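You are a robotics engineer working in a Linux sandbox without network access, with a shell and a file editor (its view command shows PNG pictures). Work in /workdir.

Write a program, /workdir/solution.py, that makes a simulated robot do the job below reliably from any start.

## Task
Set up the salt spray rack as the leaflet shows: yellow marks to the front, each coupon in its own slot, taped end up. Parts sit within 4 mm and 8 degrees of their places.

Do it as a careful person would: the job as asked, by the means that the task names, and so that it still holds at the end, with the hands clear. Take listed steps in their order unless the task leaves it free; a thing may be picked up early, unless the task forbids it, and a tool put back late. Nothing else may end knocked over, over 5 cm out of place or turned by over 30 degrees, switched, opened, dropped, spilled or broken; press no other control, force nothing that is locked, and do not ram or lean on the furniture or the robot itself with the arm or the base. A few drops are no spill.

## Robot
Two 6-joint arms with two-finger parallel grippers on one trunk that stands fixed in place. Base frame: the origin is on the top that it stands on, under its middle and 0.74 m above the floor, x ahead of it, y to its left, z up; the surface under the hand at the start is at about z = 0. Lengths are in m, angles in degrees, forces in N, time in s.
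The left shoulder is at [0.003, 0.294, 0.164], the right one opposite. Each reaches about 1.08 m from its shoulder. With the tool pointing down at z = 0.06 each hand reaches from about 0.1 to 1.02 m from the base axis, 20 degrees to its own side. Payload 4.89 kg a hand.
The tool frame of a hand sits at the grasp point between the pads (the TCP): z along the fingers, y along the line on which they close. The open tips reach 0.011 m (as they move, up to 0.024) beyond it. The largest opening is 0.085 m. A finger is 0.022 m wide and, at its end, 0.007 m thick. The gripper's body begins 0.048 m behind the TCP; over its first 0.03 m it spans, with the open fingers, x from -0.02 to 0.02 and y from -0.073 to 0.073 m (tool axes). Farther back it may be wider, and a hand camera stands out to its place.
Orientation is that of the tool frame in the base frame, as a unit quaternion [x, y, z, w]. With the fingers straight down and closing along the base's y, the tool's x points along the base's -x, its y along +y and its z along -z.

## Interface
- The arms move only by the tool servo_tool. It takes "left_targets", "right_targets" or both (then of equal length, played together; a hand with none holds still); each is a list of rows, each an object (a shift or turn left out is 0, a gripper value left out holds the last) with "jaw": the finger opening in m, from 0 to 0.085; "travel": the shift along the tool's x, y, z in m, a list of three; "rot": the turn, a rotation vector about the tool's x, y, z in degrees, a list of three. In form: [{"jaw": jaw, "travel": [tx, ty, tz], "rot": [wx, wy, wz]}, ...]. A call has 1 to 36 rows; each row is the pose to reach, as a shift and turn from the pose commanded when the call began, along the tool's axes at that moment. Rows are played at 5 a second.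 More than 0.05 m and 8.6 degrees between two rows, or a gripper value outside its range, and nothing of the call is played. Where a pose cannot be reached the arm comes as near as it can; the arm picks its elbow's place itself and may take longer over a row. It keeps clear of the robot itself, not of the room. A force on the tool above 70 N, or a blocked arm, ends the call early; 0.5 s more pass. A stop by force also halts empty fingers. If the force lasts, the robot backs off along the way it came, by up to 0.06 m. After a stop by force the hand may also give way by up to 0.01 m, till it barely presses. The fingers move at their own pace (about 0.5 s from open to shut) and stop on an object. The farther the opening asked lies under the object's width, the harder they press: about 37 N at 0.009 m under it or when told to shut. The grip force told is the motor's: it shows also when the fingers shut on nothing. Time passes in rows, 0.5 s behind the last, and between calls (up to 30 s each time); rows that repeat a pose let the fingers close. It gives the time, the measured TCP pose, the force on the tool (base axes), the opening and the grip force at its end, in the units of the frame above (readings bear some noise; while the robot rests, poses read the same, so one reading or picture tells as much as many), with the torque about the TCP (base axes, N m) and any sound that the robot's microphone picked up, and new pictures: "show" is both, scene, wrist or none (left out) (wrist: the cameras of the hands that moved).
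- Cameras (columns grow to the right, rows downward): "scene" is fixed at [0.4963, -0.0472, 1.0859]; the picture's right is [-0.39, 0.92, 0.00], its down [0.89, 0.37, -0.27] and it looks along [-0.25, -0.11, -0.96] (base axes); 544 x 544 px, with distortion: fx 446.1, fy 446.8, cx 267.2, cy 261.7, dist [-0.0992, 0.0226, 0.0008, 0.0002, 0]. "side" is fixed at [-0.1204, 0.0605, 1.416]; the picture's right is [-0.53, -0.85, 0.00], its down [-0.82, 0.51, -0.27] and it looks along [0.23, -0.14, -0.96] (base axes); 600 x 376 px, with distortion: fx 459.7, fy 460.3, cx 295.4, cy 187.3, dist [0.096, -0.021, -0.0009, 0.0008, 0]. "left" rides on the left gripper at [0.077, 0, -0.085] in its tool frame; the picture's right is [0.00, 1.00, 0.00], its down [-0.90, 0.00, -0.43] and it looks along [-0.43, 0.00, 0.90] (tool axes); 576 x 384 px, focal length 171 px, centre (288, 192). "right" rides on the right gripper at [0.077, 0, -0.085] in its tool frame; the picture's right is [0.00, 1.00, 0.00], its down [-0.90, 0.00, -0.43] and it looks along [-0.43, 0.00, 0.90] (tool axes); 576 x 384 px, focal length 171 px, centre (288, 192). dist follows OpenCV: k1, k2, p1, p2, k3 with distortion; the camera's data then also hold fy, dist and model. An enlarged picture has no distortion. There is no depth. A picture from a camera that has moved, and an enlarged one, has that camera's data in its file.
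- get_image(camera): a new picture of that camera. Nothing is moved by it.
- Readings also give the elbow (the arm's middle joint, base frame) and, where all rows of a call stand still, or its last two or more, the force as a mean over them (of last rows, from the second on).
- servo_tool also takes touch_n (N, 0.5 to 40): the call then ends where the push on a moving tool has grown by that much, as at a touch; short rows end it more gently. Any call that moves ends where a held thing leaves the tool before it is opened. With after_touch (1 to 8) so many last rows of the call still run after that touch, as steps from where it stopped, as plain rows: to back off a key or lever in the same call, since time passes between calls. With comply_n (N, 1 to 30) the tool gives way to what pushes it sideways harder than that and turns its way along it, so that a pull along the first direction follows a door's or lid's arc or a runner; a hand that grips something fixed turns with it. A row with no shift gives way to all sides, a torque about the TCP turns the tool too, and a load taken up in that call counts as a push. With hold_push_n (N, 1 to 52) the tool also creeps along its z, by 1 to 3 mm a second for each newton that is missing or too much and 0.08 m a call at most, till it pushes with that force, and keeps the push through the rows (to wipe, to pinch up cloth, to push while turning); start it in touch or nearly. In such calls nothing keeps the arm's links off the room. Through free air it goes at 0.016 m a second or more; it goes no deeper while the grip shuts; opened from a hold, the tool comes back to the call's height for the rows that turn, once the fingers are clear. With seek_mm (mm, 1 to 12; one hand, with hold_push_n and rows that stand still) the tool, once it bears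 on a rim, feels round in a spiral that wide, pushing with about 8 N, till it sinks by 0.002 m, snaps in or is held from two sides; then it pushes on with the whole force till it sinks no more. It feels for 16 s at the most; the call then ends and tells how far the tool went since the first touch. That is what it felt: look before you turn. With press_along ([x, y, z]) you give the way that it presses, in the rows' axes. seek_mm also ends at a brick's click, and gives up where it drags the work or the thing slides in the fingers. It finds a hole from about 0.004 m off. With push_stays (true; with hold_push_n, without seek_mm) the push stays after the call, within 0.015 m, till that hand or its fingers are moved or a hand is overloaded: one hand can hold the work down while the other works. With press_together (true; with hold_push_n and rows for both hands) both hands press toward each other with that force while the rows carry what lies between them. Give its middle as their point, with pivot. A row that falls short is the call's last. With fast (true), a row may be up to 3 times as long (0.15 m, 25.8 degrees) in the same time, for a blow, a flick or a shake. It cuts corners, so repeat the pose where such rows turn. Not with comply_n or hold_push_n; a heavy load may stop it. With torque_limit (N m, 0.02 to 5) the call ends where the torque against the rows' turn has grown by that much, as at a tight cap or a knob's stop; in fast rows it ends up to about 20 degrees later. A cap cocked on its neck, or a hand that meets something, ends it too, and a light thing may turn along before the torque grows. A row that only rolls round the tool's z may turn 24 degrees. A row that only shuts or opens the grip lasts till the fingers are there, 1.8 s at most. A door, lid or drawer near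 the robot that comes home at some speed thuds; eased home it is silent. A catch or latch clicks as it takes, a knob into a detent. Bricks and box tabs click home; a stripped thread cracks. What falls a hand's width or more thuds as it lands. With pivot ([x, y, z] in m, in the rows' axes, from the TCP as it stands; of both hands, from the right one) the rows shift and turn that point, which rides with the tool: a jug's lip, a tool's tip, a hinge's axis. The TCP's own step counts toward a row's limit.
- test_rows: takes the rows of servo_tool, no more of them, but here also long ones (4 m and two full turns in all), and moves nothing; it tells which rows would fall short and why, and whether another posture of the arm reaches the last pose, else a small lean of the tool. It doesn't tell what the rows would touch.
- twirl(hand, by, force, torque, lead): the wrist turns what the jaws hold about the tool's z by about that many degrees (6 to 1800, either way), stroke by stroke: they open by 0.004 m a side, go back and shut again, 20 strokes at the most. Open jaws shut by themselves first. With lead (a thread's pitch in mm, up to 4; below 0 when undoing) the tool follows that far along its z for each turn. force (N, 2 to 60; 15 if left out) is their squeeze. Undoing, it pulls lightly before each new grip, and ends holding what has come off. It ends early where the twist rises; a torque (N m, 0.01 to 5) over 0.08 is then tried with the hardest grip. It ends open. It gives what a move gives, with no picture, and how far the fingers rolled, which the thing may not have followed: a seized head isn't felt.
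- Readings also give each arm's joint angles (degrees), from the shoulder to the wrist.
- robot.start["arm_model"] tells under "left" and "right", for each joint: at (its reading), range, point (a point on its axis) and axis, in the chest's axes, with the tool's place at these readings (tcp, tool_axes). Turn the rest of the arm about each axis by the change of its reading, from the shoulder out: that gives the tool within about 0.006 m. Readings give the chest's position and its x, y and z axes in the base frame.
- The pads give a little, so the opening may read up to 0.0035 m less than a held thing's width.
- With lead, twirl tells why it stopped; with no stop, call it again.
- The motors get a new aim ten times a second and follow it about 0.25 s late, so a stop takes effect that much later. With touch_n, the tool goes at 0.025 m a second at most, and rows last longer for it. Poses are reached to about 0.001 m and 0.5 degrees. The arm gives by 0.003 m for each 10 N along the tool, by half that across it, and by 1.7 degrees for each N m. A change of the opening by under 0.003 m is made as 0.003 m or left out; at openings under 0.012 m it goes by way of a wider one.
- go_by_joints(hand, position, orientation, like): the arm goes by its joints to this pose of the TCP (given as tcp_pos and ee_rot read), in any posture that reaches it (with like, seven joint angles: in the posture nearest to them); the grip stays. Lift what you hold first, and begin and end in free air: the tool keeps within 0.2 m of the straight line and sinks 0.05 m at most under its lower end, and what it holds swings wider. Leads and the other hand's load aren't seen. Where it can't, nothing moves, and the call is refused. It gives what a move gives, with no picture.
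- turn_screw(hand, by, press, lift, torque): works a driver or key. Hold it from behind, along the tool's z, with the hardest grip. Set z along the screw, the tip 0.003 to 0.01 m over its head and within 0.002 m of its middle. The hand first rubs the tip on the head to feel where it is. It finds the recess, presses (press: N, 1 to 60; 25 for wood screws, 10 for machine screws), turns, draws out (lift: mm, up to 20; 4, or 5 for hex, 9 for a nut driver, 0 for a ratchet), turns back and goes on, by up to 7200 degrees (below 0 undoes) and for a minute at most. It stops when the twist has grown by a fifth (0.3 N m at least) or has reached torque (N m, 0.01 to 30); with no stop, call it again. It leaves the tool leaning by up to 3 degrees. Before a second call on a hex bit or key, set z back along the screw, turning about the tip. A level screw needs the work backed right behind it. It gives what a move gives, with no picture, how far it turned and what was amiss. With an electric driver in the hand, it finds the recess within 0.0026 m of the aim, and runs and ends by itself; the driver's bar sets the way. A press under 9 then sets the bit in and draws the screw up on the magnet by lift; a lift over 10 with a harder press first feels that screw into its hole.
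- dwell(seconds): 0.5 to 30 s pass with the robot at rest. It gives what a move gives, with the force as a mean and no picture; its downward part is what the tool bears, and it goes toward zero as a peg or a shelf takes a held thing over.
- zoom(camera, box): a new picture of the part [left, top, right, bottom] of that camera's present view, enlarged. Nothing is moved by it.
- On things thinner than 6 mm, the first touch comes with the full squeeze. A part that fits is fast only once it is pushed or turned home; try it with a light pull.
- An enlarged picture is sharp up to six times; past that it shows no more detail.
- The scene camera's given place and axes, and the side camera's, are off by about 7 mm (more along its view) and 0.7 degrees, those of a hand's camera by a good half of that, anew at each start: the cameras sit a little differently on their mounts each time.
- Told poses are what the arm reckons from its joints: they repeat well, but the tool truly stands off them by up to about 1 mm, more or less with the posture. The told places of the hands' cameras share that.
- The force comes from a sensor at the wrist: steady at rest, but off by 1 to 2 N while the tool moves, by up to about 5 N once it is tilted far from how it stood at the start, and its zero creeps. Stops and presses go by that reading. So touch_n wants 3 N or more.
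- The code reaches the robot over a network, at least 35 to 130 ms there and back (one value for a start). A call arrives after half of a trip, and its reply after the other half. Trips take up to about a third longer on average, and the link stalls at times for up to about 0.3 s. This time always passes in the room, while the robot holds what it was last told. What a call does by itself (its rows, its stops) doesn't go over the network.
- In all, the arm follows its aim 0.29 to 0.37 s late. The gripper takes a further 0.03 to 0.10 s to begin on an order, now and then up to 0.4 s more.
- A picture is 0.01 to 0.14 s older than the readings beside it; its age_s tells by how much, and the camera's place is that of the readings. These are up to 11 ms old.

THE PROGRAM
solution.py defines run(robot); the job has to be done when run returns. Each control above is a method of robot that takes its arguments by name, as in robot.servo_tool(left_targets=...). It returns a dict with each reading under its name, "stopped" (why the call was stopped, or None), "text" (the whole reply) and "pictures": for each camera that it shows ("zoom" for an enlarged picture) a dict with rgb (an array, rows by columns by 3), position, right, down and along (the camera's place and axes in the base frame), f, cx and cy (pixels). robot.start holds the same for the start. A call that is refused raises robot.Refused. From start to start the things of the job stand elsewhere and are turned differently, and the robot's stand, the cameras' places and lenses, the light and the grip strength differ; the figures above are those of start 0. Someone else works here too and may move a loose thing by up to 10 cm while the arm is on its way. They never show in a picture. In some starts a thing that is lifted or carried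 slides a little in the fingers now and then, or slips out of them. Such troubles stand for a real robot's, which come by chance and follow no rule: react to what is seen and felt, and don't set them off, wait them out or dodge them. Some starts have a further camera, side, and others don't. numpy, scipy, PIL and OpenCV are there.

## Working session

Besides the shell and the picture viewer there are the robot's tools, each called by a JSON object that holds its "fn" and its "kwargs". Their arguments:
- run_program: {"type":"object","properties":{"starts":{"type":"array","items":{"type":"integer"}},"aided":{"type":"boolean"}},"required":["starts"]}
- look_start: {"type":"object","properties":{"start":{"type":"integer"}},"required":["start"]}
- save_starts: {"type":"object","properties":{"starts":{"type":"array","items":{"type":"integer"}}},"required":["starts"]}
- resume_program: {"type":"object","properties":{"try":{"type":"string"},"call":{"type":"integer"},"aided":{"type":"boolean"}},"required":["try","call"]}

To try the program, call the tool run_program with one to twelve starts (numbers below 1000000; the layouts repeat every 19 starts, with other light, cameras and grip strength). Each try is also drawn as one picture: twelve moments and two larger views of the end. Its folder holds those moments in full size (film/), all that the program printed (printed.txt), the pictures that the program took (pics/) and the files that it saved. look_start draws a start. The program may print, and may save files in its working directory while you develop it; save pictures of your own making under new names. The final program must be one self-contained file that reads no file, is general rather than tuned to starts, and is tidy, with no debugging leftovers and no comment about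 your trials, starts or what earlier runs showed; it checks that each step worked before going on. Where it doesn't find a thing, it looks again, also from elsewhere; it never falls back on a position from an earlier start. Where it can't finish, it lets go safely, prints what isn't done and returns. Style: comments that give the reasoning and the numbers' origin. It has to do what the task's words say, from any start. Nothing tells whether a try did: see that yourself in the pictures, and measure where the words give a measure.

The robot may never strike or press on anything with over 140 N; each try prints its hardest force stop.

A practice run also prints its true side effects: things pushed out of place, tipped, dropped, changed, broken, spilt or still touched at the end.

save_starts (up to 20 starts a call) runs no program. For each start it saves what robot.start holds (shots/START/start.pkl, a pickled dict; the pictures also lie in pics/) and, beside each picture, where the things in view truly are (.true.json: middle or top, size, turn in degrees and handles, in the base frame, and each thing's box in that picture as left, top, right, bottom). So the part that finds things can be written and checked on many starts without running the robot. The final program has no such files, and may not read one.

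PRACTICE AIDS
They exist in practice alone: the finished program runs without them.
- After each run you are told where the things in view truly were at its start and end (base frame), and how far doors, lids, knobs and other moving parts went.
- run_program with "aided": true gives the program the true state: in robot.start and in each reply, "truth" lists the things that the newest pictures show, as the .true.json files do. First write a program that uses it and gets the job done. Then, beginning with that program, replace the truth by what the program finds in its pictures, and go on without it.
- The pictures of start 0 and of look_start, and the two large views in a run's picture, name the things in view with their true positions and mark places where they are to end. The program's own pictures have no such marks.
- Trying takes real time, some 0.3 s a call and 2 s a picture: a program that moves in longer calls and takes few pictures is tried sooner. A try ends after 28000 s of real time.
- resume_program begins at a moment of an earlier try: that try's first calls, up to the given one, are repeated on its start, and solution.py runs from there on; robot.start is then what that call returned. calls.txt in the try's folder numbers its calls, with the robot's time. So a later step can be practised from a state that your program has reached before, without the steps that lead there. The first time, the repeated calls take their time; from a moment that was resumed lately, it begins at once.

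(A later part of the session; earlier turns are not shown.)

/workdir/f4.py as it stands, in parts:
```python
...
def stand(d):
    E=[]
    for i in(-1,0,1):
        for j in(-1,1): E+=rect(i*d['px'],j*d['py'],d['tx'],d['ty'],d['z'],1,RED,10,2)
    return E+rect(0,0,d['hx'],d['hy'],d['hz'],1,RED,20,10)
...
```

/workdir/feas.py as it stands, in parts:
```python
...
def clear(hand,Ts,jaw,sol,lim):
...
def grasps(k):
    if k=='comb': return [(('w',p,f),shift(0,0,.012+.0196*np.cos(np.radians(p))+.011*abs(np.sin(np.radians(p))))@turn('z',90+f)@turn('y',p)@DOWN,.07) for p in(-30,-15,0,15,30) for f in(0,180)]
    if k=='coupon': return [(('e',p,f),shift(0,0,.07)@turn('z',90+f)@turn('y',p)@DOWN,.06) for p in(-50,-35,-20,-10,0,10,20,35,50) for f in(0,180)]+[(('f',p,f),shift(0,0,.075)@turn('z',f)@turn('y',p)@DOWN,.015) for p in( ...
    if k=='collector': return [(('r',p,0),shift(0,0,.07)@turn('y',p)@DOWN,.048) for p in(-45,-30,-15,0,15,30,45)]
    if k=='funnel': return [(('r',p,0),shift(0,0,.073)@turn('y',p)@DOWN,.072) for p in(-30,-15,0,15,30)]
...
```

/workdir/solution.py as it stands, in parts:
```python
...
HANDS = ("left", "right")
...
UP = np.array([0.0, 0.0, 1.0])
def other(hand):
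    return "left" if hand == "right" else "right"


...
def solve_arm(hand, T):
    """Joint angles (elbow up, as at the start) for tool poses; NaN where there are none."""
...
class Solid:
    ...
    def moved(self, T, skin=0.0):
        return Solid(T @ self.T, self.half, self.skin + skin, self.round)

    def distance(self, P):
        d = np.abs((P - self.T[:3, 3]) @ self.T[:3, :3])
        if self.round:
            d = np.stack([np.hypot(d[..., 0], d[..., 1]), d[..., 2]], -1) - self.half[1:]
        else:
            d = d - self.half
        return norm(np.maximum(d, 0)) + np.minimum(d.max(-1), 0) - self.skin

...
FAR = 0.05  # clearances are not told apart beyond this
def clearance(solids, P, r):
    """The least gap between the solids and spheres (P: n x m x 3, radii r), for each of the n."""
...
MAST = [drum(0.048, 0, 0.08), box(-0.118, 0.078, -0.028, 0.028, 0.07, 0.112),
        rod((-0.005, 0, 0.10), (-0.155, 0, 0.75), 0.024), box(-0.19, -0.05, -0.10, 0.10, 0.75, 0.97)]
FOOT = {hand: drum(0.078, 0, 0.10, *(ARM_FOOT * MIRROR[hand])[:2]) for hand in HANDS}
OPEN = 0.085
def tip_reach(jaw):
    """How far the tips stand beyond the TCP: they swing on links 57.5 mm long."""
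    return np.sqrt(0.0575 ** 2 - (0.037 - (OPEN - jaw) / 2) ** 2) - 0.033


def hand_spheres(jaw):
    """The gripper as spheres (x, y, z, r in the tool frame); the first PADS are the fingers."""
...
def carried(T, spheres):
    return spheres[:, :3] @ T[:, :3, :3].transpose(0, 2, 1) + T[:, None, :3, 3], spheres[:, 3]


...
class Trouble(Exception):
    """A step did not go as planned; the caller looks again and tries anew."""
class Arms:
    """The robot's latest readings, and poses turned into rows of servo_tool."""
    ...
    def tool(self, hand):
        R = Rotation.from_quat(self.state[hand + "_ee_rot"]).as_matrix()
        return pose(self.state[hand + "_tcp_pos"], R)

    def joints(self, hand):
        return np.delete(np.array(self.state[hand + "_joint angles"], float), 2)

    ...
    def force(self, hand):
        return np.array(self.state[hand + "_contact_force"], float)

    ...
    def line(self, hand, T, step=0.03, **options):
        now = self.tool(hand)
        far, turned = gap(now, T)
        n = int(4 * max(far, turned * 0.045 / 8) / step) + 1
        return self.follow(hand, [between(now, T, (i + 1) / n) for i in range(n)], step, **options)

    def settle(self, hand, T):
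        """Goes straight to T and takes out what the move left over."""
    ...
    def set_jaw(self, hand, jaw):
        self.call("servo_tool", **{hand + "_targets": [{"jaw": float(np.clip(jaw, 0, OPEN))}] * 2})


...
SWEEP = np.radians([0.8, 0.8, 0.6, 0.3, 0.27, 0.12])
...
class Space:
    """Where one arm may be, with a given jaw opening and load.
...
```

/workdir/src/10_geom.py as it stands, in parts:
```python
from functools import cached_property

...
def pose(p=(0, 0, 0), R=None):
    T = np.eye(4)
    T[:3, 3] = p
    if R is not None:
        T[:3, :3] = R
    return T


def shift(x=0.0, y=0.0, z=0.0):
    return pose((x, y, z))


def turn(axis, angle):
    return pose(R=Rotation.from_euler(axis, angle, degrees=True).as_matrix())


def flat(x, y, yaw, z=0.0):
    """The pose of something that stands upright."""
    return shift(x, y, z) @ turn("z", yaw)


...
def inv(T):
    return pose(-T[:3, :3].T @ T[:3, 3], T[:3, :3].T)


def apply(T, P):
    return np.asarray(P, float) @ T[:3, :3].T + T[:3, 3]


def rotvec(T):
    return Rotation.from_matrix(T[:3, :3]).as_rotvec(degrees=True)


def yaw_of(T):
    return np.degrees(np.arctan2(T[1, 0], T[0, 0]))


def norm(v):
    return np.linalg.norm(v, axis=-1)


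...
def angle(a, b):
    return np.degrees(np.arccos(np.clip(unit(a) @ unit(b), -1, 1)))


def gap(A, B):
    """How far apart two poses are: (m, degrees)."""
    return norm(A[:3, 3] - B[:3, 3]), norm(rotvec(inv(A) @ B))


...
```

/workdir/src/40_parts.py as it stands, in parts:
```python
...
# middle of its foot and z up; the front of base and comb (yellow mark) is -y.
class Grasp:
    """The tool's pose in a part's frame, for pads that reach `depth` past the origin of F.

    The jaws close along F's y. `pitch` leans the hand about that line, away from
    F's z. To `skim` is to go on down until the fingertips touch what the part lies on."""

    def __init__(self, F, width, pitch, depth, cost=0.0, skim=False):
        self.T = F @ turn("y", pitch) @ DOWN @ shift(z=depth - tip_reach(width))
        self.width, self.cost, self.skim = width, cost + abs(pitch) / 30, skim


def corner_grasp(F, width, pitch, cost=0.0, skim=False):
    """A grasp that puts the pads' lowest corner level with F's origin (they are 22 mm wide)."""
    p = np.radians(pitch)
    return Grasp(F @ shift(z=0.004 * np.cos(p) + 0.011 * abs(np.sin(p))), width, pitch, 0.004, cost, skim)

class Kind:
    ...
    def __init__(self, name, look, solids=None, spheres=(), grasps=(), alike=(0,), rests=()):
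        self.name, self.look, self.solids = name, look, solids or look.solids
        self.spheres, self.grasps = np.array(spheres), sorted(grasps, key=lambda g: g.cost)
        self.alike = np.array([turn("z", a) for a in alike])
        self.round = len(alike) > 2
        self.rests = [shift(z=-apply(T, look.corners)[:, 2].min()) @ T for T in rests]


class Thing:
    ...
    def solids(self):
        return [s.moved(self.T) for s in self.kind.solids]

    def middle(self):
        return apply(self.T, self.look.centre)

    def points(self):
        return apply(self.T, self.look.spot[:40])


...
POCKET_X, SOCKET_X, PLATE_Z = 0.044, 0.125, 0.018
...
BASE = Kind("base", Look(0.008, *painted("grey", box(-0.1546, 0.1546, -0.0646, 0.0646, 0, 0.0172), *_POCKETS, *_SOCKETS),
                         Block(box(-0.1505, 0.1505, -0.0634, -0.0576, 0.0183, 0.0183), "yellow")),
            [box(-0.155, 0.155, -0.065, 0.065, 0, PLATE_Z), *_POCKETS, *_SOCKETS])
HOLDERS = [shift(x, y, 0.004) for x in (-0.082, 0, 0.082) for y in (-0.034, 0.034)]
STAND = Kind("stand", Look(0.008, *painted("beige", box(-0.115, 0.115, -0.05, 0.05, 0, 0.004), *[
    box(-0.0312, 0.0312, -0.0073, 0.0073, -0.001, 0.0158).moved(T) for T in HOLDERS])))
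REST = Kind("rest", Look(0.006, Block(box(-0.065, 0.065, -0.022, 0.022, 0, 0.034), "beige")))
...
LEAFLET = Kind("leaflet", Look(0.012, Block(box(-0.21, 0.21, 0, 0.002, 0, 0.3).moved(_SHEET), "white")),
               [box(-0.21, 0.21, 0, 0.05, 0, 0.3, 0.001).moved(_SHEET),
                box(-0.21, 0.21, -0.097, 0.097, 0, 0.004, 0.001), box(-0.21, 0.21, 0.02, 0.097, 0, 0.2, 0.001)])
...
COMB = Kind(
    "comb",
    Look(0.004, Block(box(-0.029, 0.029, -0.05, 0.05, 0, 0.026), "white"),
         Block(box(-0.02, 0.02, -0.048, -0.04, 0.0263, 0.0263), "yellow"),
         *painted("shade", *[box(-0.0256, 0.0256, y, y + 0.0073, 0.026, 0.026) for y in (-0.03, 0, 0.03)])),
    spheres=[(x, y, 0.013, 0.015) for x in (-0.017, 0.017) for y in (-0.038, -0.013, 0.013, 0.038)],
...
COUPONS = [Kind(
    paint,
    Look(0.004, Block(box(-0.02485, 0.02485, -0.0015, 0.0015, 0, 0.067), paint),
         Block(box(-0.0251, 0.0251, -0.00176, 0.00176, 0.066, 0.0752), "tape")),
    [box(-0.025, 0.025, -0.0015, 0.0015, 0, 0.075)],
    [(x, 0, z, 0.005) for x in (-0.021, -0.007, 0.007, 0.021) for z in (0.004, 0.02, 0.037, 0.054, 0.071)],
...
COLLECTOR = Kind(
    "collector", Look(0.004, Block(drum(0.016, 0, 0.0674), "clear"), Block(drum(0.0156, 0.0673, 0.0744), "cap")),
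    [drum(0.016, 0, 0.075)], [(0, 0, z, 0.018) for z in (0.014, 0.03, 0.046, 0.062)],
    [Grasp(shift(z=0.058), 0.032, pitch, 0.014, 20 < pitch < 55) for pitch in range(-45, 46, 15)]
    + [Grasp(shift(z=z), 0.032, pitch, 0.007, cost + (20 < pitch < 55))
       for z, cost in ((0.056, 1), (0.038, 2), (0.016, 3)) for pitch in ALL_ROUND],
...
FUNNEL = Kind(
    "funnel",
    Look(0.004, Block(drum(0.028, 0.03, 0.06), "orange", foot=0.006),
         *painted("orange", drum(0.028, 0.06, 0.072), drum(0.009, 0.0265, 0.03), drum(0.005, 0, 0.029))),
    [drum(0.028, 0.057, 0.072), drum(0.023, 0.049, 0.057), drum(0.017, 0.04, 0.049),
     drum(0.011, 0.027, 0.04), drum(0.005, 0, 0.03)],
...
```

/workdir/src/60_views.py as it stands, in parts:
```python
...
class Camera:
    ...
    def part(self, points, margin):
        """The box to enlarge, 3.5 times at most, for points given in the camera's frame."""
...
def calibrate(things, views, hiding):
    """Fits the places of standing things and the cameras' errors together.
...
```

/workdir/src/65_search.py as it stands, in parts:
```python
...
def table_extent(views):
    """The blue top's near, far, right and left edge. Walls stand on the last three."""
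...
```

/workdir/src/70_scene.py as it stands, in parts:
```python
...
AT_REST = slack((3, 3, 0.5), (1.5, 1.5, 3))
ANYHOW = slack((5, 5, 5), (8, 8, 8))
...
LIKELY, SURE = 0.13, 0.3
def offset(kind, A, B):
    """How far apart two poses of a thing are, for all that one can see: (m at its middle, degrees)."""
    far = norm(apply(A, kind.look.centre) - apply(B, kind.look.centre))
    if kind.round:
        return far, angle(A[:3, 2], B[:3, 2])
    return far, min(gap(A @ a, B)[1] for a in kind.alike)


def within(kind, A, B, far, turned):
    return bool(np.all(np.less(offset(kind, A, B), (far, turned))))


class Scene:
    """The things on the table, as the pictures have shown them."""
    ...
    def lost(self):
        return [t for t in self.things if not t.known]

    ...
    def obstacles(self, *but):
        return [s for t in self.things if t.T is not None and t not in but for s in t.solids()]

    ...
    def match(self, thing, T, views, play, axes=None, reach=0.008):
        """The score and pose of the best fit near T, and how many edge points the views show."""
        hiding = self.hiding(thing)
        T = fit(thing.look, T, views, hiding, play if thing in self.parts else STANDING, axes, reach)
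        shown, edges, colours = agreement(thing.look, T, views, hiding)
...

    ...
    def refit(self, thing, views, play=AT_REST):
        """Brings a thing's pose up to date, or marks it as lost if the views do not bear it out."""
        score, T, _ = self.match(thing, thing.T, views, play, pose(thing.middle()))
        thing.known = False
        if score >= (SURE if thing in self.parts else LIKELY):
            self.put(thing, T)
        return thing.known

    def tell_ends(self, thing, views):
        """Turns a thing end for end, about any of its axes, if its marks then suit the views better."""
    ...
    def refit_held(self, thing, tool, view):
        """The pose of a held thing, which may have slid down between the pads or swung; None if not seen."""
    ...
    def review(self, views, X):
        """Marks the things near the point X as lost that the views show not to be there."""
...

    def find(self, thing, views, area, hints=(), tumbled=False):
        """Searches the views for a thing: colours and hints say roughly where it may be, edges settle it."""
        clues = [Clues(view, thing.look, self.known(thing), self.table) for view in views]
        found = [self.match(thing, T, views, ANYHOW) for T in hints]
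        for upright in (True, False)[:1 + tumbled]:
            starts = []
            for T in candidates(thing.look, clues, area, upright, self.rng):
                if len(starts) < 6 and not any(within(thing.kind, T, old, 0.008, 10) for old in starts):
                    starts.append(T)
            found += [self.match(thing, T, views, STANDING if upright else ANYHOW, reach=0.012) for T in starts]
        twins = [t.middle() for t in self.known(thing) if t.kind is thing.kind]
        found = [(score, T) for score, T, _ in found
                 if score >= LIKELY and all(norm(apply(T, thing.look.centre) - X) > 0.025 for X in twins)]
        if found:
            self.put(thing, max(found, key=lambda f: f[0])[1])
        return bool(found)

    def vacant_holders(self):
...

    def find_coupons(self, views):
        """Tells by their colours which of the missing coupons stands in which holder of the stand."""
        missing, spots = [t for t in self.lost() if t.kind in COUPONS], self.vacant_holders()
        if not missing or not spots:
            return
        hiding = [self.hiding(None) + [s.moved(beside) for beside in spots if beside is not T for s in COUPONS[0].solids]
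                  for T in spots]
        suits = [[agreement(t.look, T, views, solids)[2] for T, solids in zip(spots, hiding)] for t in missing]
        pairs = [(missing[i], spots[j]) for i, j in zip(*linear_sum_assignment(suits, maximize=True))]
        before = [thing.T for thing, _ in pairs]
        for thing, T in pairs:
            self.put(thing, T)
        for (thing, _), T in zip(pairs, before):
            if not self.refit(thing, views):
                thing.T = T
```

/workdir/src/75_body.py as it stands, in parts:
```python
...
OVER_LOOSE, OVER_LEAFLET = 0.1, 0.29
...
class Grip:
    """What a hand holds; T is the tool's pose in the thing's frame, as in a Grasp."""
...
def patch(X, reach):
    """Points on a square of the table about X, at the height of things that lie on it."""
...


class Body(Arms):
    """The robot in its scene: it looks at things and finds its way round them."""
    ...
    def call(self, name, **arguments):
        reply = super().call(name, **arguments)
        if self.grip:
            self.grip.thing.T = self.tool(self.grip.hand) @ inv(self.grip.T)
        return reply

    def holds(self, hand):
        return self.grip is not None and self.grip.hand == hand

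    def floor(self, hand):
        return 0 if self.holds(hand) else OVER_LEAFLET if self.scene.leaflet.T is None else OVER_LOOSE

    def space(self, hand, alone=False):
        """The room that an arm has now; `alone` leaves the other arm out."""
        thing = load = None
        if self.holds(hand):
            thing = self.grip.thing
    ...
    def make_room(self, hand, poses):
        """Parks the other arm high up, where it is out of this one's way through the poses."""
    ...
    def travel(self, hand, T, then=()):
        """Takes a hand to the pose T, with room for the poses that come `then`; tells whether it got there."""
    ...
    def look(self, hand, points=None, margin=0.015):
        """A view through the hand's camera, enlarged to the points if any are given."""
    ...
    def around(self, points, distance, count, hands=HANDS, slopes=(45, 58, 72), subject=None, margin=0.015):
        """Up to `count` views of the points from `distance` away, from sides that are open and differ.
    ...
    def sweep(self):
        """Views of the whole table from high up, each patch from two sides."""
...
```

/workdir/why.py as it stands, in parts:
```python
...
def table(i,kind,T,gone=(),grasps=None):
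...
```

```bash
cd /workdir && cat > src/80_planner.py <<'EOF'


# ------------------------------------------------------------------ choosing how to move a part
LIFT = 0.04  # parts and fingers are drawn out this far; the deepest seat is 27 mm
Move = namedtuple("Move", "cost thing hand grasp pick put place")


def way_out(T):
    """A part that stands is drawn out along its own axis, any other straight up."""
    return T[:3, 2] if T[2, 2] > 0.85 else UP


class Place:
    """A part is let in `depth` deep to the pose T, and comes to rest at `settled`.

    Both are in the frame of `holder`: a thing, the part in another place, or None for the robot's."""

    def __init__(self, kind, holder, T, depth=0.0, settled=None):
        self.kind, self.holder, self.depth, self.part = kind, holder, depth, None
        self.T, self.settled = T, T if settled is None else settled

    def under(self):
        return self.holder.part if isinstance(self.holder, Place) else self.holder

    def ready(self):
        return self.holder is None or (self.under() is not None and self.under().known)

    def filled(self):
        return self.part is not None and self.part.known

    def goal(self):
        return self.T if self.holder is None else self.under().T @ self.T

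    def rest(self):
        return self.goal() @ inv(self.T) @ self.settled


class Planner:
    """Chooses hand and grasp for a part in the scene as it is now; `failed` counts tries that went wrong."""

    def __init__(self, body, thing, failed):
        self.body, self.scene, self.thing, self.failed = body, body.scene, thing, failed
        self.solids, self.memory = self.scene.obstacles(thing), {}

    def ways(self, hand, grasp, T):
        """The tool poses for a grasp of the part at T, one for each turn that leaves the part the same,
        with their postures and what their lean and their lack of room cost."""
        key = hand, grasp, T.tobytes()
        if key not in self.memory:
            tools = T @ self.thing.kind.alike @ grasp.T
            room = np.where(tools[:, 2, 2] < -0.25, FAR, -1)  # the hand leans by 75 degrees at most
            shares = (0, 0.2, 0.5, 1)
            back = tools[:, None] @ np.array([shift(z=-k * LIFT) for k in shares])
            out = np.array([pose(k * LIFT * way_out(T)) for k in shares]) @ tools[:, None]
            for paths, jaw in ((back, grasp.width + PLAY), (out, grasp.width)):
                ok = room > 0
                if ok.any():
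                    room[ok] = np.minimum(room[ok], Space(hand, jaw, self.solids, self.scene.table).room(paths[ok]))
            ok = room > 0.0012
            tools, room = tools[ok], room[ok]
            cost = 3 * np.maximum(1 - room / 0.004, 0) + np.maximum(1 - room / 0.012, 0) + 2 * (1 + tools[:, 2, 2])
            self.memory[key] = tools, solve_arm(hand, tools), cost
        return self.memory[key]

    def vacant(self, place):
        """Whether the part's way into a place is free of other parts."""
        G = place.goal()
        P, r = carried(np.array([pose(k * LIFT * way_out(G)) @ G for k in (0, 0.5, 1)]), self.thing.kind.spheres)
        return clearance(self.scene.obstacles(self.thing, place.under(), *self.scene.things[:4]), P, r).min() > -0.001

    def move(self, T, place):
        """The cheapest way to take the part from the pose T to a place, or None."""
        best = None
        for grasp in self.thing.kind.grasps if self.vacant(place) else ():
            if best and grasp.cost + 0.5 >= best.cost:
                break
            for hand in HANDS:
                picks, q1, cost1 = self.ways(hand, grasp, T)
                if not len(picks):
                    continue
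                puts, q2, cost2 = self.ways(hand, grasp, place.goal())
                if not len(puts):
                    continue
                cost = (grasp.cost + 1.5 * self.failed[self.thing, hand, grasp] + cost2 + 0.5 * norm((q1[:, None] - q2) * SWEEP)
                        + (cost1 + 0.2 * norm((q1 - self.body.joints(hand)) * SWEEP))[:, None])
                i, j = np.unravel_index(cost.argmin(), cost.shape)
                if not best or cost[i, j] < best.cost:
                    best = Move(cost[i, j], self.thing, hand, grasp, picks[i], puts[j], place)
        return best

    def stops(self):
        """Places where the part can be put down and taken anew: holders of the stand, free spots of the table."""
        scene, kind, X = self.scene, self.thing.kind, self.thing.middle()
        if kind in COUPONS and scene.stand.known:
            for T in sorted(scene.vacant_holders(), key=lambda T: norm(T[:3, 3] - X)):
                yield Place(kind, scene.stand, inv(scene.stand.T) @ T, HOLDER_DEPTH)
        near, far, right, left = scene.table
        P = np.stack(np.meshgrid(np.arange(near + 0.12, far - 0.1, 0.02), np.arange(right + 0.1, left - 0.1, 0.02), 0.02), -1)
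        P = P.reshape(-1, 3)
        room = np.min([s.distance(P) for s in self.solids + [s.moved(np.eye(4), 0.05) for s in (*MAST, *FOOT.values())]], 0)
        merit = np.where(room > kind.look.size + 0.015, np.minimum(room, 0.13) - 0.1 * norm(P - X), -np.inf)
        for _ in range(4):
            spot = P[merit.argmax()]
            if np.isinf(merit.max()):
                return
            merit[norm(P - spot) < 0.15] = -np.inf
            for T in kind.rests:
                centred = shift(*-apply(T, kind.look.centre)[:2]) @ T
                for yaw in (0,) if kind.round and T[2, 2] > 0.9 else range(0, 360, 45):
                    yield Place(kind, None, flat(*spot[:2], yaw) @ centred)

    def detour(self, places):
        """The move to a stop from which the part can go on to one of the places; the best of the first six."""
        found = []
        for stop in self.stops():
            first = self.move(self.thing.T, stop)
            onward = first and cheapest(self.move(stop.goal(), place) for place in places)
            if onward:
                found.append(first._replace(cost=first.cost + onward.cost))
            if len(found) == 6:
                break
        return cheapest(found)


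def cheapest(moves):
    return min(filter(None, moves), key=lambda move: move.cost, default=None)
EOF
cat > src/90_job.py <<'EOF'


# ------------------------------------------------------------------ the job
# Forces (N) that count as a touch: well over the sensor's drift, and too little to harm a part.
TOUCH, SNAG = 7, 15
# Told to shut this far under a part's width, the jaws press with their full force.
SQUEEZE = 0.012
# Where a part that has met the rim of its seat is tried next (m, across its axis).
NUDGES = 0.0013 * np.array([(0, 0), (0, 0), (1, 0), (-1, 0), (0, 1), (0, -1), (1, 1), (-1, -1), (1, -1), (-1, 1)])


def leaflet_steps(base):
    """What the leaflet shows, step by step; left and right are as seen from the base's yellow front.

    Combs go in with their yellow marks to the front. Their slots lean back by 20 degrees,
    and a coupon tips 3 degrees farther in its slot."""
    pockets = [Place(COMB, base, shift(x, 0, PLATE_Z), 0.007) for x in (-POCKET_X, POCKET_X)]
    sockets = [Place(COLLECTOR, base, shift(x, 0, PLATE_Z), 0.016) for x in (-SOCKET_X, SOCKET_X)]
    rows = [[Place(kind, pocket, shift(0, y - 0.0036, 0.006) @ turn("x", -20), 0.021,
                   shift(0, y - 0.004, 0.0055) @ turn("x", -23)) for kind, pocket in zip(COUPONS[i:], pockets)]
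            for i, y in ((0, 0.03), (2, 0), (4, -0.03))]
    return [pockets, *rows, sockets, [Place(FUNNEL, socket, shift(z=0.048), 0.027) for socket in sockets]]


def square(X, reach):
    return X[0] - reach, X[0] + reach, X[1] - reach, X[1] + reach


class Job(Body):
    def __init__(self, robot):
        super().__init__(robot)
        self.steps = leaflet_steps(self.scene.base)
        self.places = [place for step in self.steps for place in step]
        self.failed, self.missed = Counter(), Counter()

    # -------------------------------------------------------------- knowing where things are
    def survey(self):
        """Finds the table and what stands on it, and with that how the two cameras truly sit."""
        scene = self.scene
        for hand in HANDS:
            self.line(hand, shift(z=max(0.4 - self.tool(hand)[2, 3], 0)) @ self.tool(hand), rest=2)
        views = [self.look(hand) for hand in HANDS]
        scene.table = table_extent(views)
        views += self.sweep()
        scene.table = table_extent(views)
        # Large things first: the small ones are easier to find with the cameras set right.
        for kinds in ((LEAFLET, BASE, STAND, REST, COMB), (FUNNEL, COLLECTOR)):
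            for thing in scene.things:
                if thing.kind in kinds and not thing.known:
                    scene.find(thing, views, scene.table)
                elif thing.known:
                    thing.T = scene.match(thing, thing.T, views, STANDING, reach=0.012)[1]
            calibrate(scene.known(), views, scene.hiding)
        if not (scene.leaflet.known and scene.base.known):
            raise Trouble("the leaflet or the base is not in view")
        close = []
        for hand in HANDS[::-1]:
            for thing in (scene.base, scene.stand):
                if thing.known:
                    close += self.around(thing.points(), 0.32, 2, [hand], subject=thing, margin=0.05)
        calibrate(scene.known(), views + close, scene.hiding)
        scene.tell_ends(scene.base, close)
        if scene.stand.known:
            scene.find_coupons(close)

    def hints(self, thing):
        """Poses that a lost thing is likely to be in: where it was, or in a seat made for it."""
        hints = [thing.T] if thing.T is not None else []
        hints += [p.rest() for p in self.places if p.kind is thing.kind and p.ready() and not p.filled()]
        return hints + (self.scene.vacant_holders() if thing.kind in COUPONS and self.scene.stand.known else [])

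    def search(self, thing):
        """Looks for a lost thing round where it was, then all over the table; tells whether it was found."""
        scene = self.scene
        last = scene.stand if thing.T is None and thing.kind in COUPONS else thing
        if last.T is not None:
            X = last.middle()
            views = self.around(patch(X, 0.13), 0.34, 3, slopes=(55, 68, 80))
            scene.review(views, X)
            if scene.find(thing, views, square(X, 0.22), self.hints(thing), True) and self.inspect(thing):
                return True
        return scene.find(thing, self.sweep(), scene.table, self.hints(thing), True) and self.inspect(thing)

    def inspect(self, thing):
        """Settles from close by how a thing lies that has been seen roughly; tells whether it is there."""
        scene, X = self.scene, thing.middle()
        views = self.around(thing.points(), 0.17 + 1.2 * thing.look.size, 3, subject=thing, margin=0.035)
        thing.known = False
        scene.review(views, X)
        if scene.find(thing, views, square(X, 0.04), self.hints(thing), True):
            scene.tell_ends(thing, views)
            thing.known = scene.refit(thing, views, ANYHOW)
        self.judge(thing, views)
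        return thing.known

    def judge(self, thing, views):
        """Notes which of its places a part that has just been measured is in; tells whether it is in one."""
        for place in self.places:
            if place.part is thing:
                place.part = None
        for place in self.places:
            if place.kind is thing.kind and thing.known and place.ready() and within(thing.kind, thing.T, place.rest(), 0.015, 15):
                self.scene.refit(place.under(), views, STANDING)
                # Stricter than the task's 4 mm and 8 degrees: a comb with an end on the rim is 3.5 mm high and 4 degrees off.
                D = thing.middle() - apply(place.rest(), thing.look.centre)
                if D[2] < 0.0025 and within(thing.kind, thing.T, place.rest(), 0.004, 3.5 if thing.kind is COMB else 6):
                    place.part = thing
                    self.scene.put(thing, place.rest())
                    return True
        return False

    def refit_base(self, views):
        """Measures the base anew, and takes the parts in it along; tells whether it is there."""
        base = self.scene.base
        base.known = self.scene.refit(base, views)
        for place in self.places:
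            if place.filled() and place.ready():
                self.scene.put(place.part, place.rest())
        return base.known

    def see_load(self, also=()):
        """Measures how the held part sits now; returns the view, which also shows the points `also`."""
        grip = self.grip
        hand, thing = grip.hand, grip.thing
        if self.jaw(hand) < grip.width - SQUEEZE / 2:
            self.lose()
            raise Trouble(f"the {thing.name} has slipped out")
        view = self.look(hand, np.vstack([thing.points(), *also]), 0.02)
        T = self.scene.refit_held(thing, self.tool(hand), view)
        if T is None:
            raise Trouble(f"the {thing.name} is not seen between the fingers")
        thing.T, grip.T = T, inv(T) @ self.tool(hand)
        view.robot += thing.solids()
        return view

    # -------------------------------------------------------------- moving a part
    def stand_off(self, hand, T, jaw):
        """The pose straight behind T that has the tips clear of loose things, as far as there is room."""
        poses = np.array([T @ shift(z=-d) for d in np.arange(0, 0.101, 0.01)])
        room = Space(hand, jaw, self.scene.obstacles(), self.scene.table).room(np.stack([poses[:1].repeat(len(poses), 0), poses], 1))
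        for i in range(1, len(poses)):
            if room[i] < min(room[0] - 0.002, 0.001) or room[i] < -0.5:
                return poses[i - 1]
            if i * 0.01 >= LIFT and apply(poses[i], (0, 0, tip_reach(jaw)))[2] > OVER_LOOSE:
                break
        return poses[i]

    def withdraw(self, hand):
        self.line(hand, self.stand_off(hand, self.tool(hand), self.jaw(hand)), 0.015, rest=2)

    def pick(self, move):
        """Takes a part up; tells False, with nothing touched, if it does not lie quite as planned for."""
        scene, thing, hand, grasp = self.scene, move.thing, move.hand, move.grasp
        jaw, planned = min(grasp.width + PLAY, OPEN), thing.T
        hover = self.stand_off(hand, move.pick, jaw)
        self.set_jaw(hand, jaw)
        if not self.travel(hand, hover, [move.pick, move.put, self.stand_off(hand, move.put, jaw)]):
            raise Trouble(f"there is no way to the {thing.name}")
        known = scene.known()
        scene.review([self.look(hand)], thing.middle())
        views = [self.look(hand, thing.points())]
        thing.known = scene.refit(thing, views)
        if thing.known and thing.kind is COMB:
            scene.tell_ends(thing, views)
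        if scene.known() != known or not within(thing.kind, thing.T, planned, 0.004, 5):
            return False

        def aim():
            return min(thing.T @ thing.kind.alike @ grasp.T, key=lambda T: gap(T, move.pick)[1])

        self.settle(hand, aim() @ inv(move.pick) @ hover)
        if self.line(hand, aim(), 0.005, touch=TOUCH):
            thing.known = False
            raise Trouble(f"the fingers met something on their way to the {thing.name}")
        self.settle(hand, aim())
        thing.known = scene.refit(thing, views + [self.look(hand, thing.points())], AT_REST)
        if not thing.known:
            raise Trouble(f"the {thing.name} is not between the fingers")
        if grasp.skim and self.line(hand, shift(z=-0.007) @ self.tool(hand), 0.001, touch=TOUCH):
            # The tips swing forward as they shut; they are to end just on the surface.
            advance = (tip_reach(grasp.width) - tip_reach(jaw)) * -self.tool(hand)[2, 2]
            self.line(hand, shift(z=0.8 * advance) @ self.tool(hand))
        self.set_jaw(hand, grasp.width - SQUEEZE)
        # The jaws centre the part between them.
        T = inv(thing.T) @ self.tool(hand)
        self.grip, thing.known = Grip(hand, thing, grasp.width, T @ shift(y=(inv(T) @ inv(thing.T) @ aim())[1, 3])), False
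        if abs(self.jaw(hand) - grasp.width) > 0.005:
            self.lose()
            raise Trouble(f"the jaws did not shut on the {thing.name} as they should")
        if self.line(hand, pose(LIFT * way_out(thing.T)) @ self.tool(hand), 0.005, rest=2, touch=SNAG):
            raise Trouble(f"the {thing.name} is caught on something")
        self.see_load()
        return True

    def put(self, place):
        """Takes the held part to a place, lets it in and sees how it has come to rest."""
        scene, grip = self.scene, self.grip
        hand, thing = grip.hand, grip.thing
        tools, Q, cost = Planner(self, thing, self.failed).ways(hand, grip, place.goal())
        if not len(tools):
            raise Trouble(f"the {thing.name} does not fit in as it is held")
        chosen = tools[np.argmin(cost + 0.5 * norm((Q - self.joints(hand)) * SWEEP))]
        spin = inv(place.goal()) @ chosen @ inv(grip.T)

        def at(height, nudge=(0, 0)):
            return pose(height * way_out(place.goal())) @ place.goal() @ shift(*nudge) @ spin @ grip.T

        def height():
            return (thing.T[:3, 3] - place.goal()[:3, 3]) @ way_out(place.goal())

        def measure():
            views.append(self.see_load([patch(place.goal()[:3, 3], 0.04)]))
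            if place.holder:
                place.under().known = scene.refit(place.under(), views[-2:], STANDING)
            if not place.ready():
                raise Trouble(f"the {place.under().name} is not where it was")

        if not self.travel(hand, at(LIFT), [chosen]):
            raise Trouble(f"there is no way to carry the {thing.name}")
        views = [self.see_load([patch(place.goal()[:3, 3], 0.04)]), self.look(hand)]
        views[1].robot += thing.solids()
        scene.review(views[1:], place.goal()[:3, 3])
        if place in self.places and not self.refit_base(views) or not place.ready():
            raise Trouble("the rack is not as it was")
        for nudge in NUDGES:
            self.settle(hand, at(place.depth + 0.008))
            measure()
            self.settle(hand, at(place.depth + 0.004, nudge))
            # The arm gives by 2 mm before the touch is felt, and the part may have slid up a little.
            touched = self.line(hand, at(-0.007, nudge), 0.002, touch=TOUCH)
            if not touched or height() > 0.0025:
                self.see_load()
            if touched and height() < 0.0025:
                break
            self.line(hand, pose((place.depth + 0.008 - height()) * way_out(place.goal())) @ self.tool(hand), 0.008)
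        else:
            raise Trouble(f"the {thing.name} does not go in")
        self.grip = None
        scene.put(thing, place.rest())
        self.set_jaw(hand, grip.width + PLAY)
        self.withdraw(hand)
        views = [self.look(hand, thing.points(), 0.03)]
        if not (scene.refit(thing, views, ANYHOW) and self.judge(thing, views)):
            self.inspect(thing)

    def lose(self):
        """Opens the hand and takes its part to be somewhere on the table below."""
        grip, self.grip = self.grip, None
        grip.thing.T = shift(z=-apply(grip.thing.T, grip.thing.look.corners)[:, 2].min()) @ grip.thing.T
        self.set_jaw(grip.hand, grip.width + PLAY)

    def put_aside(self):
        """Puts the held part down at the first stop that suits the grip."""
        self.see_load()
        planner = Planner(self, self.grip.thing, self.failed)
        for stop in planner.stops():
            if planner.vacant(stop) and len(planner.ways(self.grip.hand, self.grip, stop.goal())[0]):
                return self.put(stop)
        raise Trouble("there is nowhere to put it")

    def recover(self):
        """Frees the hand after trouble. A part that cannot be put aside is lowered till it touches."""
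        hand = self.busy
        if self.grip:
            with suppress(Trouble):
                self.put_aside()
        if self.grip:
            with suppress(Trouble):
                self.line(hand, shift(z=0.015 - self.tool(hand)[2, 3]) @ self.tool(hand), 0.005, touch=TOUCH)
            self.lose()
        self.withdraw(hand)
        self.call("dwell", seconds=2)  # what has fallen comes to rest

    # -------------------------------------------------------------- the steps
    def advance(self, places):
        """Makes the easiest move that brings a part to one of the places, or nearer to it."""
        seated = [p.part for p in self.places]
        jobs = [(Planner(self, thing, self.failed), [p for p in places if p.kind is thing.kind and p.ready()])
                for thing in self.scene.known(*seated) if any(p.kind is thing.kind for p in places)]
        move = (cheapest(planner.move(planner.thing.T, p) for planner, own in jobs for p in own)
                or cheapest(planner.detour(own) for planner, own in jobs))
        if not move:
            # It may have been misjudged, or be missing: all that this step needs is looked for anew.
            self.missed.clear()
            for planner, _ in jobs:
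                planner.thing.known = False
            raise Trouble(f"there is no {places[0].kind.name} that can be taken")
        self.failed[move.thing, move.hand, move.grasp] += 1
        if self.pick(move):
            self.put(move.place)
        else:
            self.failed[move.thing, move.hand, move.grasp] -= 0.7

    def check(self):
        """Looks the finished rack over from all sides; a part that is in doubt counts as lost."""
        scene = self.scene
        views = self.around(np.vstack([p.part.points() for p in self.places]), 0.36, 4, subject=scene.base)
        self.refit_base(views)
        for thing in scene.parts:
            score, T, _ = scene.match(thing, thing.T, views, ANYHOW)
            thing.known = score >= LIKELY and within(thing.kind, T, thing.T, 0.004, 7)
        return all(place.filled() for place in self.places)

    def work(self):
        """Does one more piece of the job; tells whether all of it is done."""
        if not self.scene.base.known and self.scene.base.T is None or self.scene.leaflet.T is None:
            self.survey()
        for thing in self.scene.things:
            if not thing.known and self.missed[thing] < 2 and not self.search(thing):
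                self.missed[thing] += 1
        for step in self.steps:
            places = [place for place in step if not place.filled()]
            if places:
                self.advance(places)
                return False
        return self.check()

    def run(self):
        done, shaken, most, patience = False, False, 0, PATIENCE
        while not done and patience:
            try:
                if shaken:
                    shaken = False
                    self.recover()
                done = self.work()
            except Trouble as trouble:
                print(f"Trouble: {trouble}.")
                shaken = True
            filled = sum(place.filled() for place in self.places)
            most, patience = max(most, filled), PATIENCE if filled > most else patience - 1
        if self.scene.table is not None:
            with suppress(Trouble):
                if shaken:
                    self.recover()
                self.make_room(other(self.busy), [self.tool(other(self.busy))])
        missing = [place.kind.name for place in self.places if not place.filled()]
        print(f"Not in place: {', '.join(missing)}." if missing else "The rack is set up.")


PATIENCE = 14  # tries without one more part in its place, before the job is given up


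def run(robot):
    Job(robot).run()
EOF
python3 - <<'EOF'
s=open('/workdir/src/10_geom.py').read()
s=s.replace("from functools import cached_property","from collections import Counter, namedtuple\nfrom contextlib import suppress\nfrom functools import cached_property")
open('/workdir/src/10_geom.py','w').write(s)
s=open('/workdir/src/40_parts.py').read()
s=s.replace('''class Grasp:''','''PLAY = 0.01  # the jaws open this much wider than what they are to hold


class Grasp:''')
s=s.replace('''        self.width, self.cost, self.skim = width, cost + abs(pitch) / 30, skim
''','''        self.width, self.cost, self.skim = width, cost + abs(pitch) / 30, skim

    def suits(self, solids):
        """Whether the open hand can come in without meeting the part itself."""
        path = np.array([self.T @ shift(z=-d) for d in (0, 0.01, 0.02, 0.04)])
        return clearance(solids, *carried(path, hand_spheres(min(self.width + PLAY, OPEN)))).min() > 0.002
''')
s=s.replace("np.array(spheres), sorted(grasps, key=lambda g: g.cost)","np.array(spheres), sorted(grasps, key=lambda g: g.cost)\n        self.grasps = [grasp for grasp in self.grasps if grasp.suits(self.solids)]")
s=s.replace("HOLDERS = [shift(x, y, 0.004) for x in (-0.082, 0, 0.082) for y in (-0.034, 0.034)]","HOLDERS, HOLDER_DEPTH = [shift(x, y, 0.004) for x in (-0.082, 0, 0.082) for y in (-0.034, 0.034)], 0.016")
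open('/workdir/src/40_parts.py','w').write(s)
s=open('/workdir/src/70_scene.py').read()
s=s.replace('''        """Brings a thing's pose up to date, or marks it as lost if the views do not bear it out."""
        score, T, _ = self.match(thing, thing.T, views, play, pose(thing.middle()))
        thing.known = False
        if score >= (SURE if thing in self.parts else LIKELY):
            self.put(thing, T)
        return thing.known
''','''        """Brings a thing's pose up to date if the views bear it out; tells whether they do."""
        score, T, _ = self.match(thing, thing.T, views, play, pose(thing.middle()))
        # Less is asked of things that only shift on their foot, and that others hide in part.
        if score < (SURE if thing in self.parts and play is not STANDING else LIKELY):
            return False
        self.put(thing, T)
        return True
''')
s=s.replace('''                thing.T = T
''','''                thing.T, thing.known = T, False
''')
s=s.replace("for upright in (True, False)[:1 + tumbled]:","for upright in (True, False) if tumbled and thing in self.parts else (True,):")
open('/workdir/src/70_scene.py','w').write(s)
s=open('/workdir/src/75_body.py').read()
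s=s.replace('''            self.grip.thing.T = self.tool(self.grip.hand) @ inv(self.grip.T)
        return reply
''','''            self.grip.thing.T = self.tool(self.grip.hand) @ inv(self.grip.T)
            if "left the tool" in (reply.get("stopped") or ""):
                name = self.grip.thing.name
                self.lose()
                raise Trouble(f"the {name} has slipped out")
        return reply

    def lose(self):
        """Opens the hand and takes its part to be somewhere on the table below."""
        grip, self.grip = self.grip, None
        grip.thing.T = shift(z=-apply(grip.thing.T, grip.thing.look.corners)[:, 2].min()) @ grip.thing.T
        self.set_jaw(grip.hand, grip.width + PLAY)
''')
open('/workdir/src/75_body.py','w').write(s)
s=open('/workdir/src/90_job.py').read()
a=s.index("    def lose(self)");b=s.index("    def put_aside")
s=s[:a]+s[b:]
open('/workdir/src/90_job.py','w').write(s)
EOF
cat > devtail.py <<'EOF'


# ======================= development only: logging and injected mishaps =======================
import pickle as _pk, time as _tm, traceback as _tb, os as _os
np.set_printoptions(precision=1, suppress=True, linewidth=200)
_D = dict(job=None, depth=0, truth={}, pics=[], t0=_tm.time())
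_LOG = open(_os.environ.get('DEVLOG', 'log.txt'), 'w')
def _say(*a):
    j = _D['job']; print(f"{j.state['time_s']:6.1f}", ' ' * _D['depth'], *a, file=_LOG, flush=True)
def _kn(n):
    for k in [c.name for c in COUPONS]:
        if n.startswith(k + ' '): return k
    return [k for k in ('stand', 'comb', 'collector', 'rest', 'funnel', 'base', 'leaflet') if k in n][0]
def _err(t):
    if t.T is None: return 'none'
    s = f"{np.round(t.middle() * 1e3).astype(int).tolist()} tilt {angle(t.T[:3, 2], UP):.0f} yaw {yaw_of(t.T):.0f}"
    c = _D['truth'].get(t.name)
    if c:
        x = min(c, key=lambda x: norm(np.array(x['centre']) - t.middle()))
        s += f" ERR {(t.middle() - x['centre']) * 1e3} true tilt {x['tilt']} yaw {x['yaw']:.0f}"
    return s
def _wrap(cls, name, before=None, after=None):
    f = getattr(cls, name)
    def g(self, *a, **k):
        if before: _say(name, before(self, *a, **k)); _D['depth'] += 1
        t = _tm.process_time()
        try: r = f(self, *a, **k)
        finally:
            if before: _D['depth'] -= 1
        if after:
            s = after(self, r, *a, **k)
            if s: _say(name, '->', s, f'[{_tm.process_time() - t:.0f}s]' if _tm.process_time() - t > 2 else '')
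        return r
    setattr(cls, name, g)
_call = Arms.call
def _call2(self, name, **k):
    r = _call(self, name, **k); _D['n'] = _D.get('n', 0) + 1
    if r.get('truth'):
        tr = {}
        for x in r['truth']: tr.setdefault(_kn(x['name']), []).append(x)
        _D['truth'] = tr
    if r.get('stopped') and 'as was asked' not in r['stopped']: _say('STOP', r['stopped'], f"call {_D['n']}")
    if 'heard' in r.get('text', ''): _say('HEARD', r['text'].split('heard')[1][:30].split('\n')[0])
    return r
Arms.call = _call2
_look = Body.look
def _look2(self, hand, *a, **k):
    v = _look(self, hand, *a, **k); v.id = len(_D['pics'])
    p = {n: x for n, x in self.state['pictures']['zoom'].items()}
    if 'rgb' in p and p['rgb'].size > 100: p['jpg'] = cv2.imencode('.jpg', p.pop('rgb'), [1, 97, cv2.IMWRITE_JPEG_SAMPLING_FACTOR, cv2.IMWRITE_JPEG_SAMPLING_FACTOR_444])[1]
    c = self.cameras[hand]
    _D['pics'].append(dict(hand=hand, T=self.tool(hand), w=self.jaw(hand), q={h: self.joints(h) for h in HANDS}, pic=p, truth=_D['truth'], call=_D['n'],
                           cam=(c.error, c.gain), things=[(t.T, t.known) for t in self.scene.things], table=self.scene.table))
    return v
Body.look = _look2
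_ids = lambda V: str([getattr(v, 'id', -1) for v in V])
_match = Scene.match
def _match2(self, *a, **k):
    r = _match(self, *a, **k); _D['score'] = r[0]; _D['best'] = max(_D.get('best', 0), r[0]); return r
Scene.match = _match2
def _best():
    b = _D.get('best', 0); _D['best'] = 0; return f'{b:.2f}'
def _cams(j): return ' '.join(f"{h} {np.r_[c.error[:3, 3] * 1e3, rotvec(c.error)]}" for h, c in j.cameras.items())
_wrap(Job, 'survey', lambda s: '', lambda s, r: f"table {s.scene.table.round(3).tolist()} {_cams(s)}\n" + '\n'.join(f'          {t.name} {t.known} {_err(t)}' for t in s.scene.things))
_wrap(Job, 'search', lambda s, t: f"{t.name} call {_D['n']}", lambda s, r, t: f'{r} {_err(t)}')
_wrap(Job, 'inspect', lambda s, t: t.name, lambda s, r, t: f'{r} {_err(t)}')
_wrap(Job, 'pick', lambda s, m: f"{m.thing.name} {m.hand} cost {m.cost:.1f} g{m.thing.kind.grasps.index(m.grasp)} w{m.grasp.width * 1e3:.0f} lean {angle(m.pick[:3, 2], -UP):.0f}/{angle(m.put[:3, 2], -UP):.0f} {'' if m.place in s.places else 'DETOUR'} call {_D['n']}", lambda s, r, m: '' if r else 'REPLAN')
_wrap(Job, 'put', lambda s, p: f"{p.kind.name} {'' if p in s.places else 'ASIDE'} call {_D['n']}", lambda s, r, p: 'filled' if p.filled() else 'NOT FILLED' if p in s.places else '')
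_wrap(Job, 'recover', lambda s: f"call {_D['n']}")
_wrap(Job, 'check', lambda s: '', lambda s, r: f'{r} lost {[t.name for t in s.scene.lost()]}')
_wrap(Planner, 'detour', None, lambda s, r, p: f'{s.thing.name} {r and round(r.cost, 1)}')
_wrap(Body, 'drive', None, lambda s, r, h, q: '' if r else f'NO ROUTE {h} {s.joints(h)} {q}')
_wrap(Scene, 'find', None, lambda s, r, t, V, *a, **k: f'{t.name} {r} {_best()} {_ids(V)} {_err(t) if r else ""}')
_wrap(Scene, 'refit', None, lambda s, r, t, V, *a, **k: f"{t.name} {'ok' if r else 'FAILED'} {_D['score']:.2f} {_ids(V)} {_err(t)}" + _best()[:0])
_review = Scene.review
def _review2(self, V, X):
    k = self.known(); _review(self, V, X); _best()
    g = [t.name for t in k if not t.known]
    if g: _say('GONE', g, _ids(V))
Scene.review = _review2
_held = Scene.refit_held
def _held2(self, t, tool, v):
    _best(); T0 = t.T; T = _held(self, t, tool, v)
    if T is None: _say('held NOT SEEN', _best(), _ids([v])); return T
    t.T = T; d = (t.middle() - apply(T0, t.look.centre)) @ tool[:3, :3] * 1e3
    _say('held', _best(), _ids([v]), 'SLID' if norm(d) > 3 else '', d, rotvec(inv(tool) @ T @ inv(T0) @ tool), _err(t).partition('ERR')[2]); return T
Scene.refit_held = _held2
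_judge = Job.judge
def _judge2(self, t, V):
    T = t.T; r = _judge(self, t, V)
    near = [p for p in self.places if p.kind is t.kind and p.ready() and norm(p.rest()[:3, 3] - T[:3, 3]) < .02]
    if near: _say('judge', r, (apply(T, t.look.centre) - apply(near[0].rest(), t.look.centre)) * 1e3, f'{offset(t.kind, T, near[0].rest())[1]:.1f}')
    return r
Job.judge = _judge2
_line = Arms.line
def _line2(self, hand, T, step=.03, rest=0, touch=None):
    r = _line(self, hand, T, step, rest, touch)
    if touch and (r or step < .003): _say('TOUCH' if step > .003 else 'insert', r, 'short by', f'{norm(self.tool(hand)[:3, 3] - T[:3, 3]) * 1e3:.1f}', f"call {_D['n']}")
    return r
Arms.line = _line2
_init = Trouble.__init__
def _init2(self, m): _init(self, m); _say('TROUBLE', m)
Trouble.__init__ = _init2

def run(robot):
    j = _D['job'] = Job(robot); _D['n'] = 0
    if 'inject' in globals(): inject(j)
    try: j.run()
    except Exception: _tb.print_exc(limit=-4); _say(_tb.format_exc())
    _say('END', f"calls {_D['n']} pics {len(_D['pics'])} cpu {_tm.process_time():.0f} real {_tm.time() - _D['t0']:.0f}")
    if 'DEVLOG' not in _os.environ: _pk.dump(_D['pics'], open('log.pkl', 'wb'))
EOF
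cat > mk.sh <<'EOF'
#!/bin/bash
# mk.sh [extra files]: builds solution.py
cd /workdir && cat src/*.py "$@" > solution.py && python3 -c "import ast;ast.parse(open('solution.py').read())" && wc -l solution.py
EOF
chmod +x mk.sh; ./mk.sh devtail.py; DEVLOG=/tmp/x python3 -c "
import time;t=time.time();exec(open('solution.py').read());print(time.time()-t,[(k.name,len(k.grasps)) for k in (COMB,COUPONS[0],COLLECTOR,FUNNEL)])"
```

```text
1964 solution.py
1.5365424156188965 [('comb', 194), ('red', 121), ('collector', 75), ('funnel', 36)]
```

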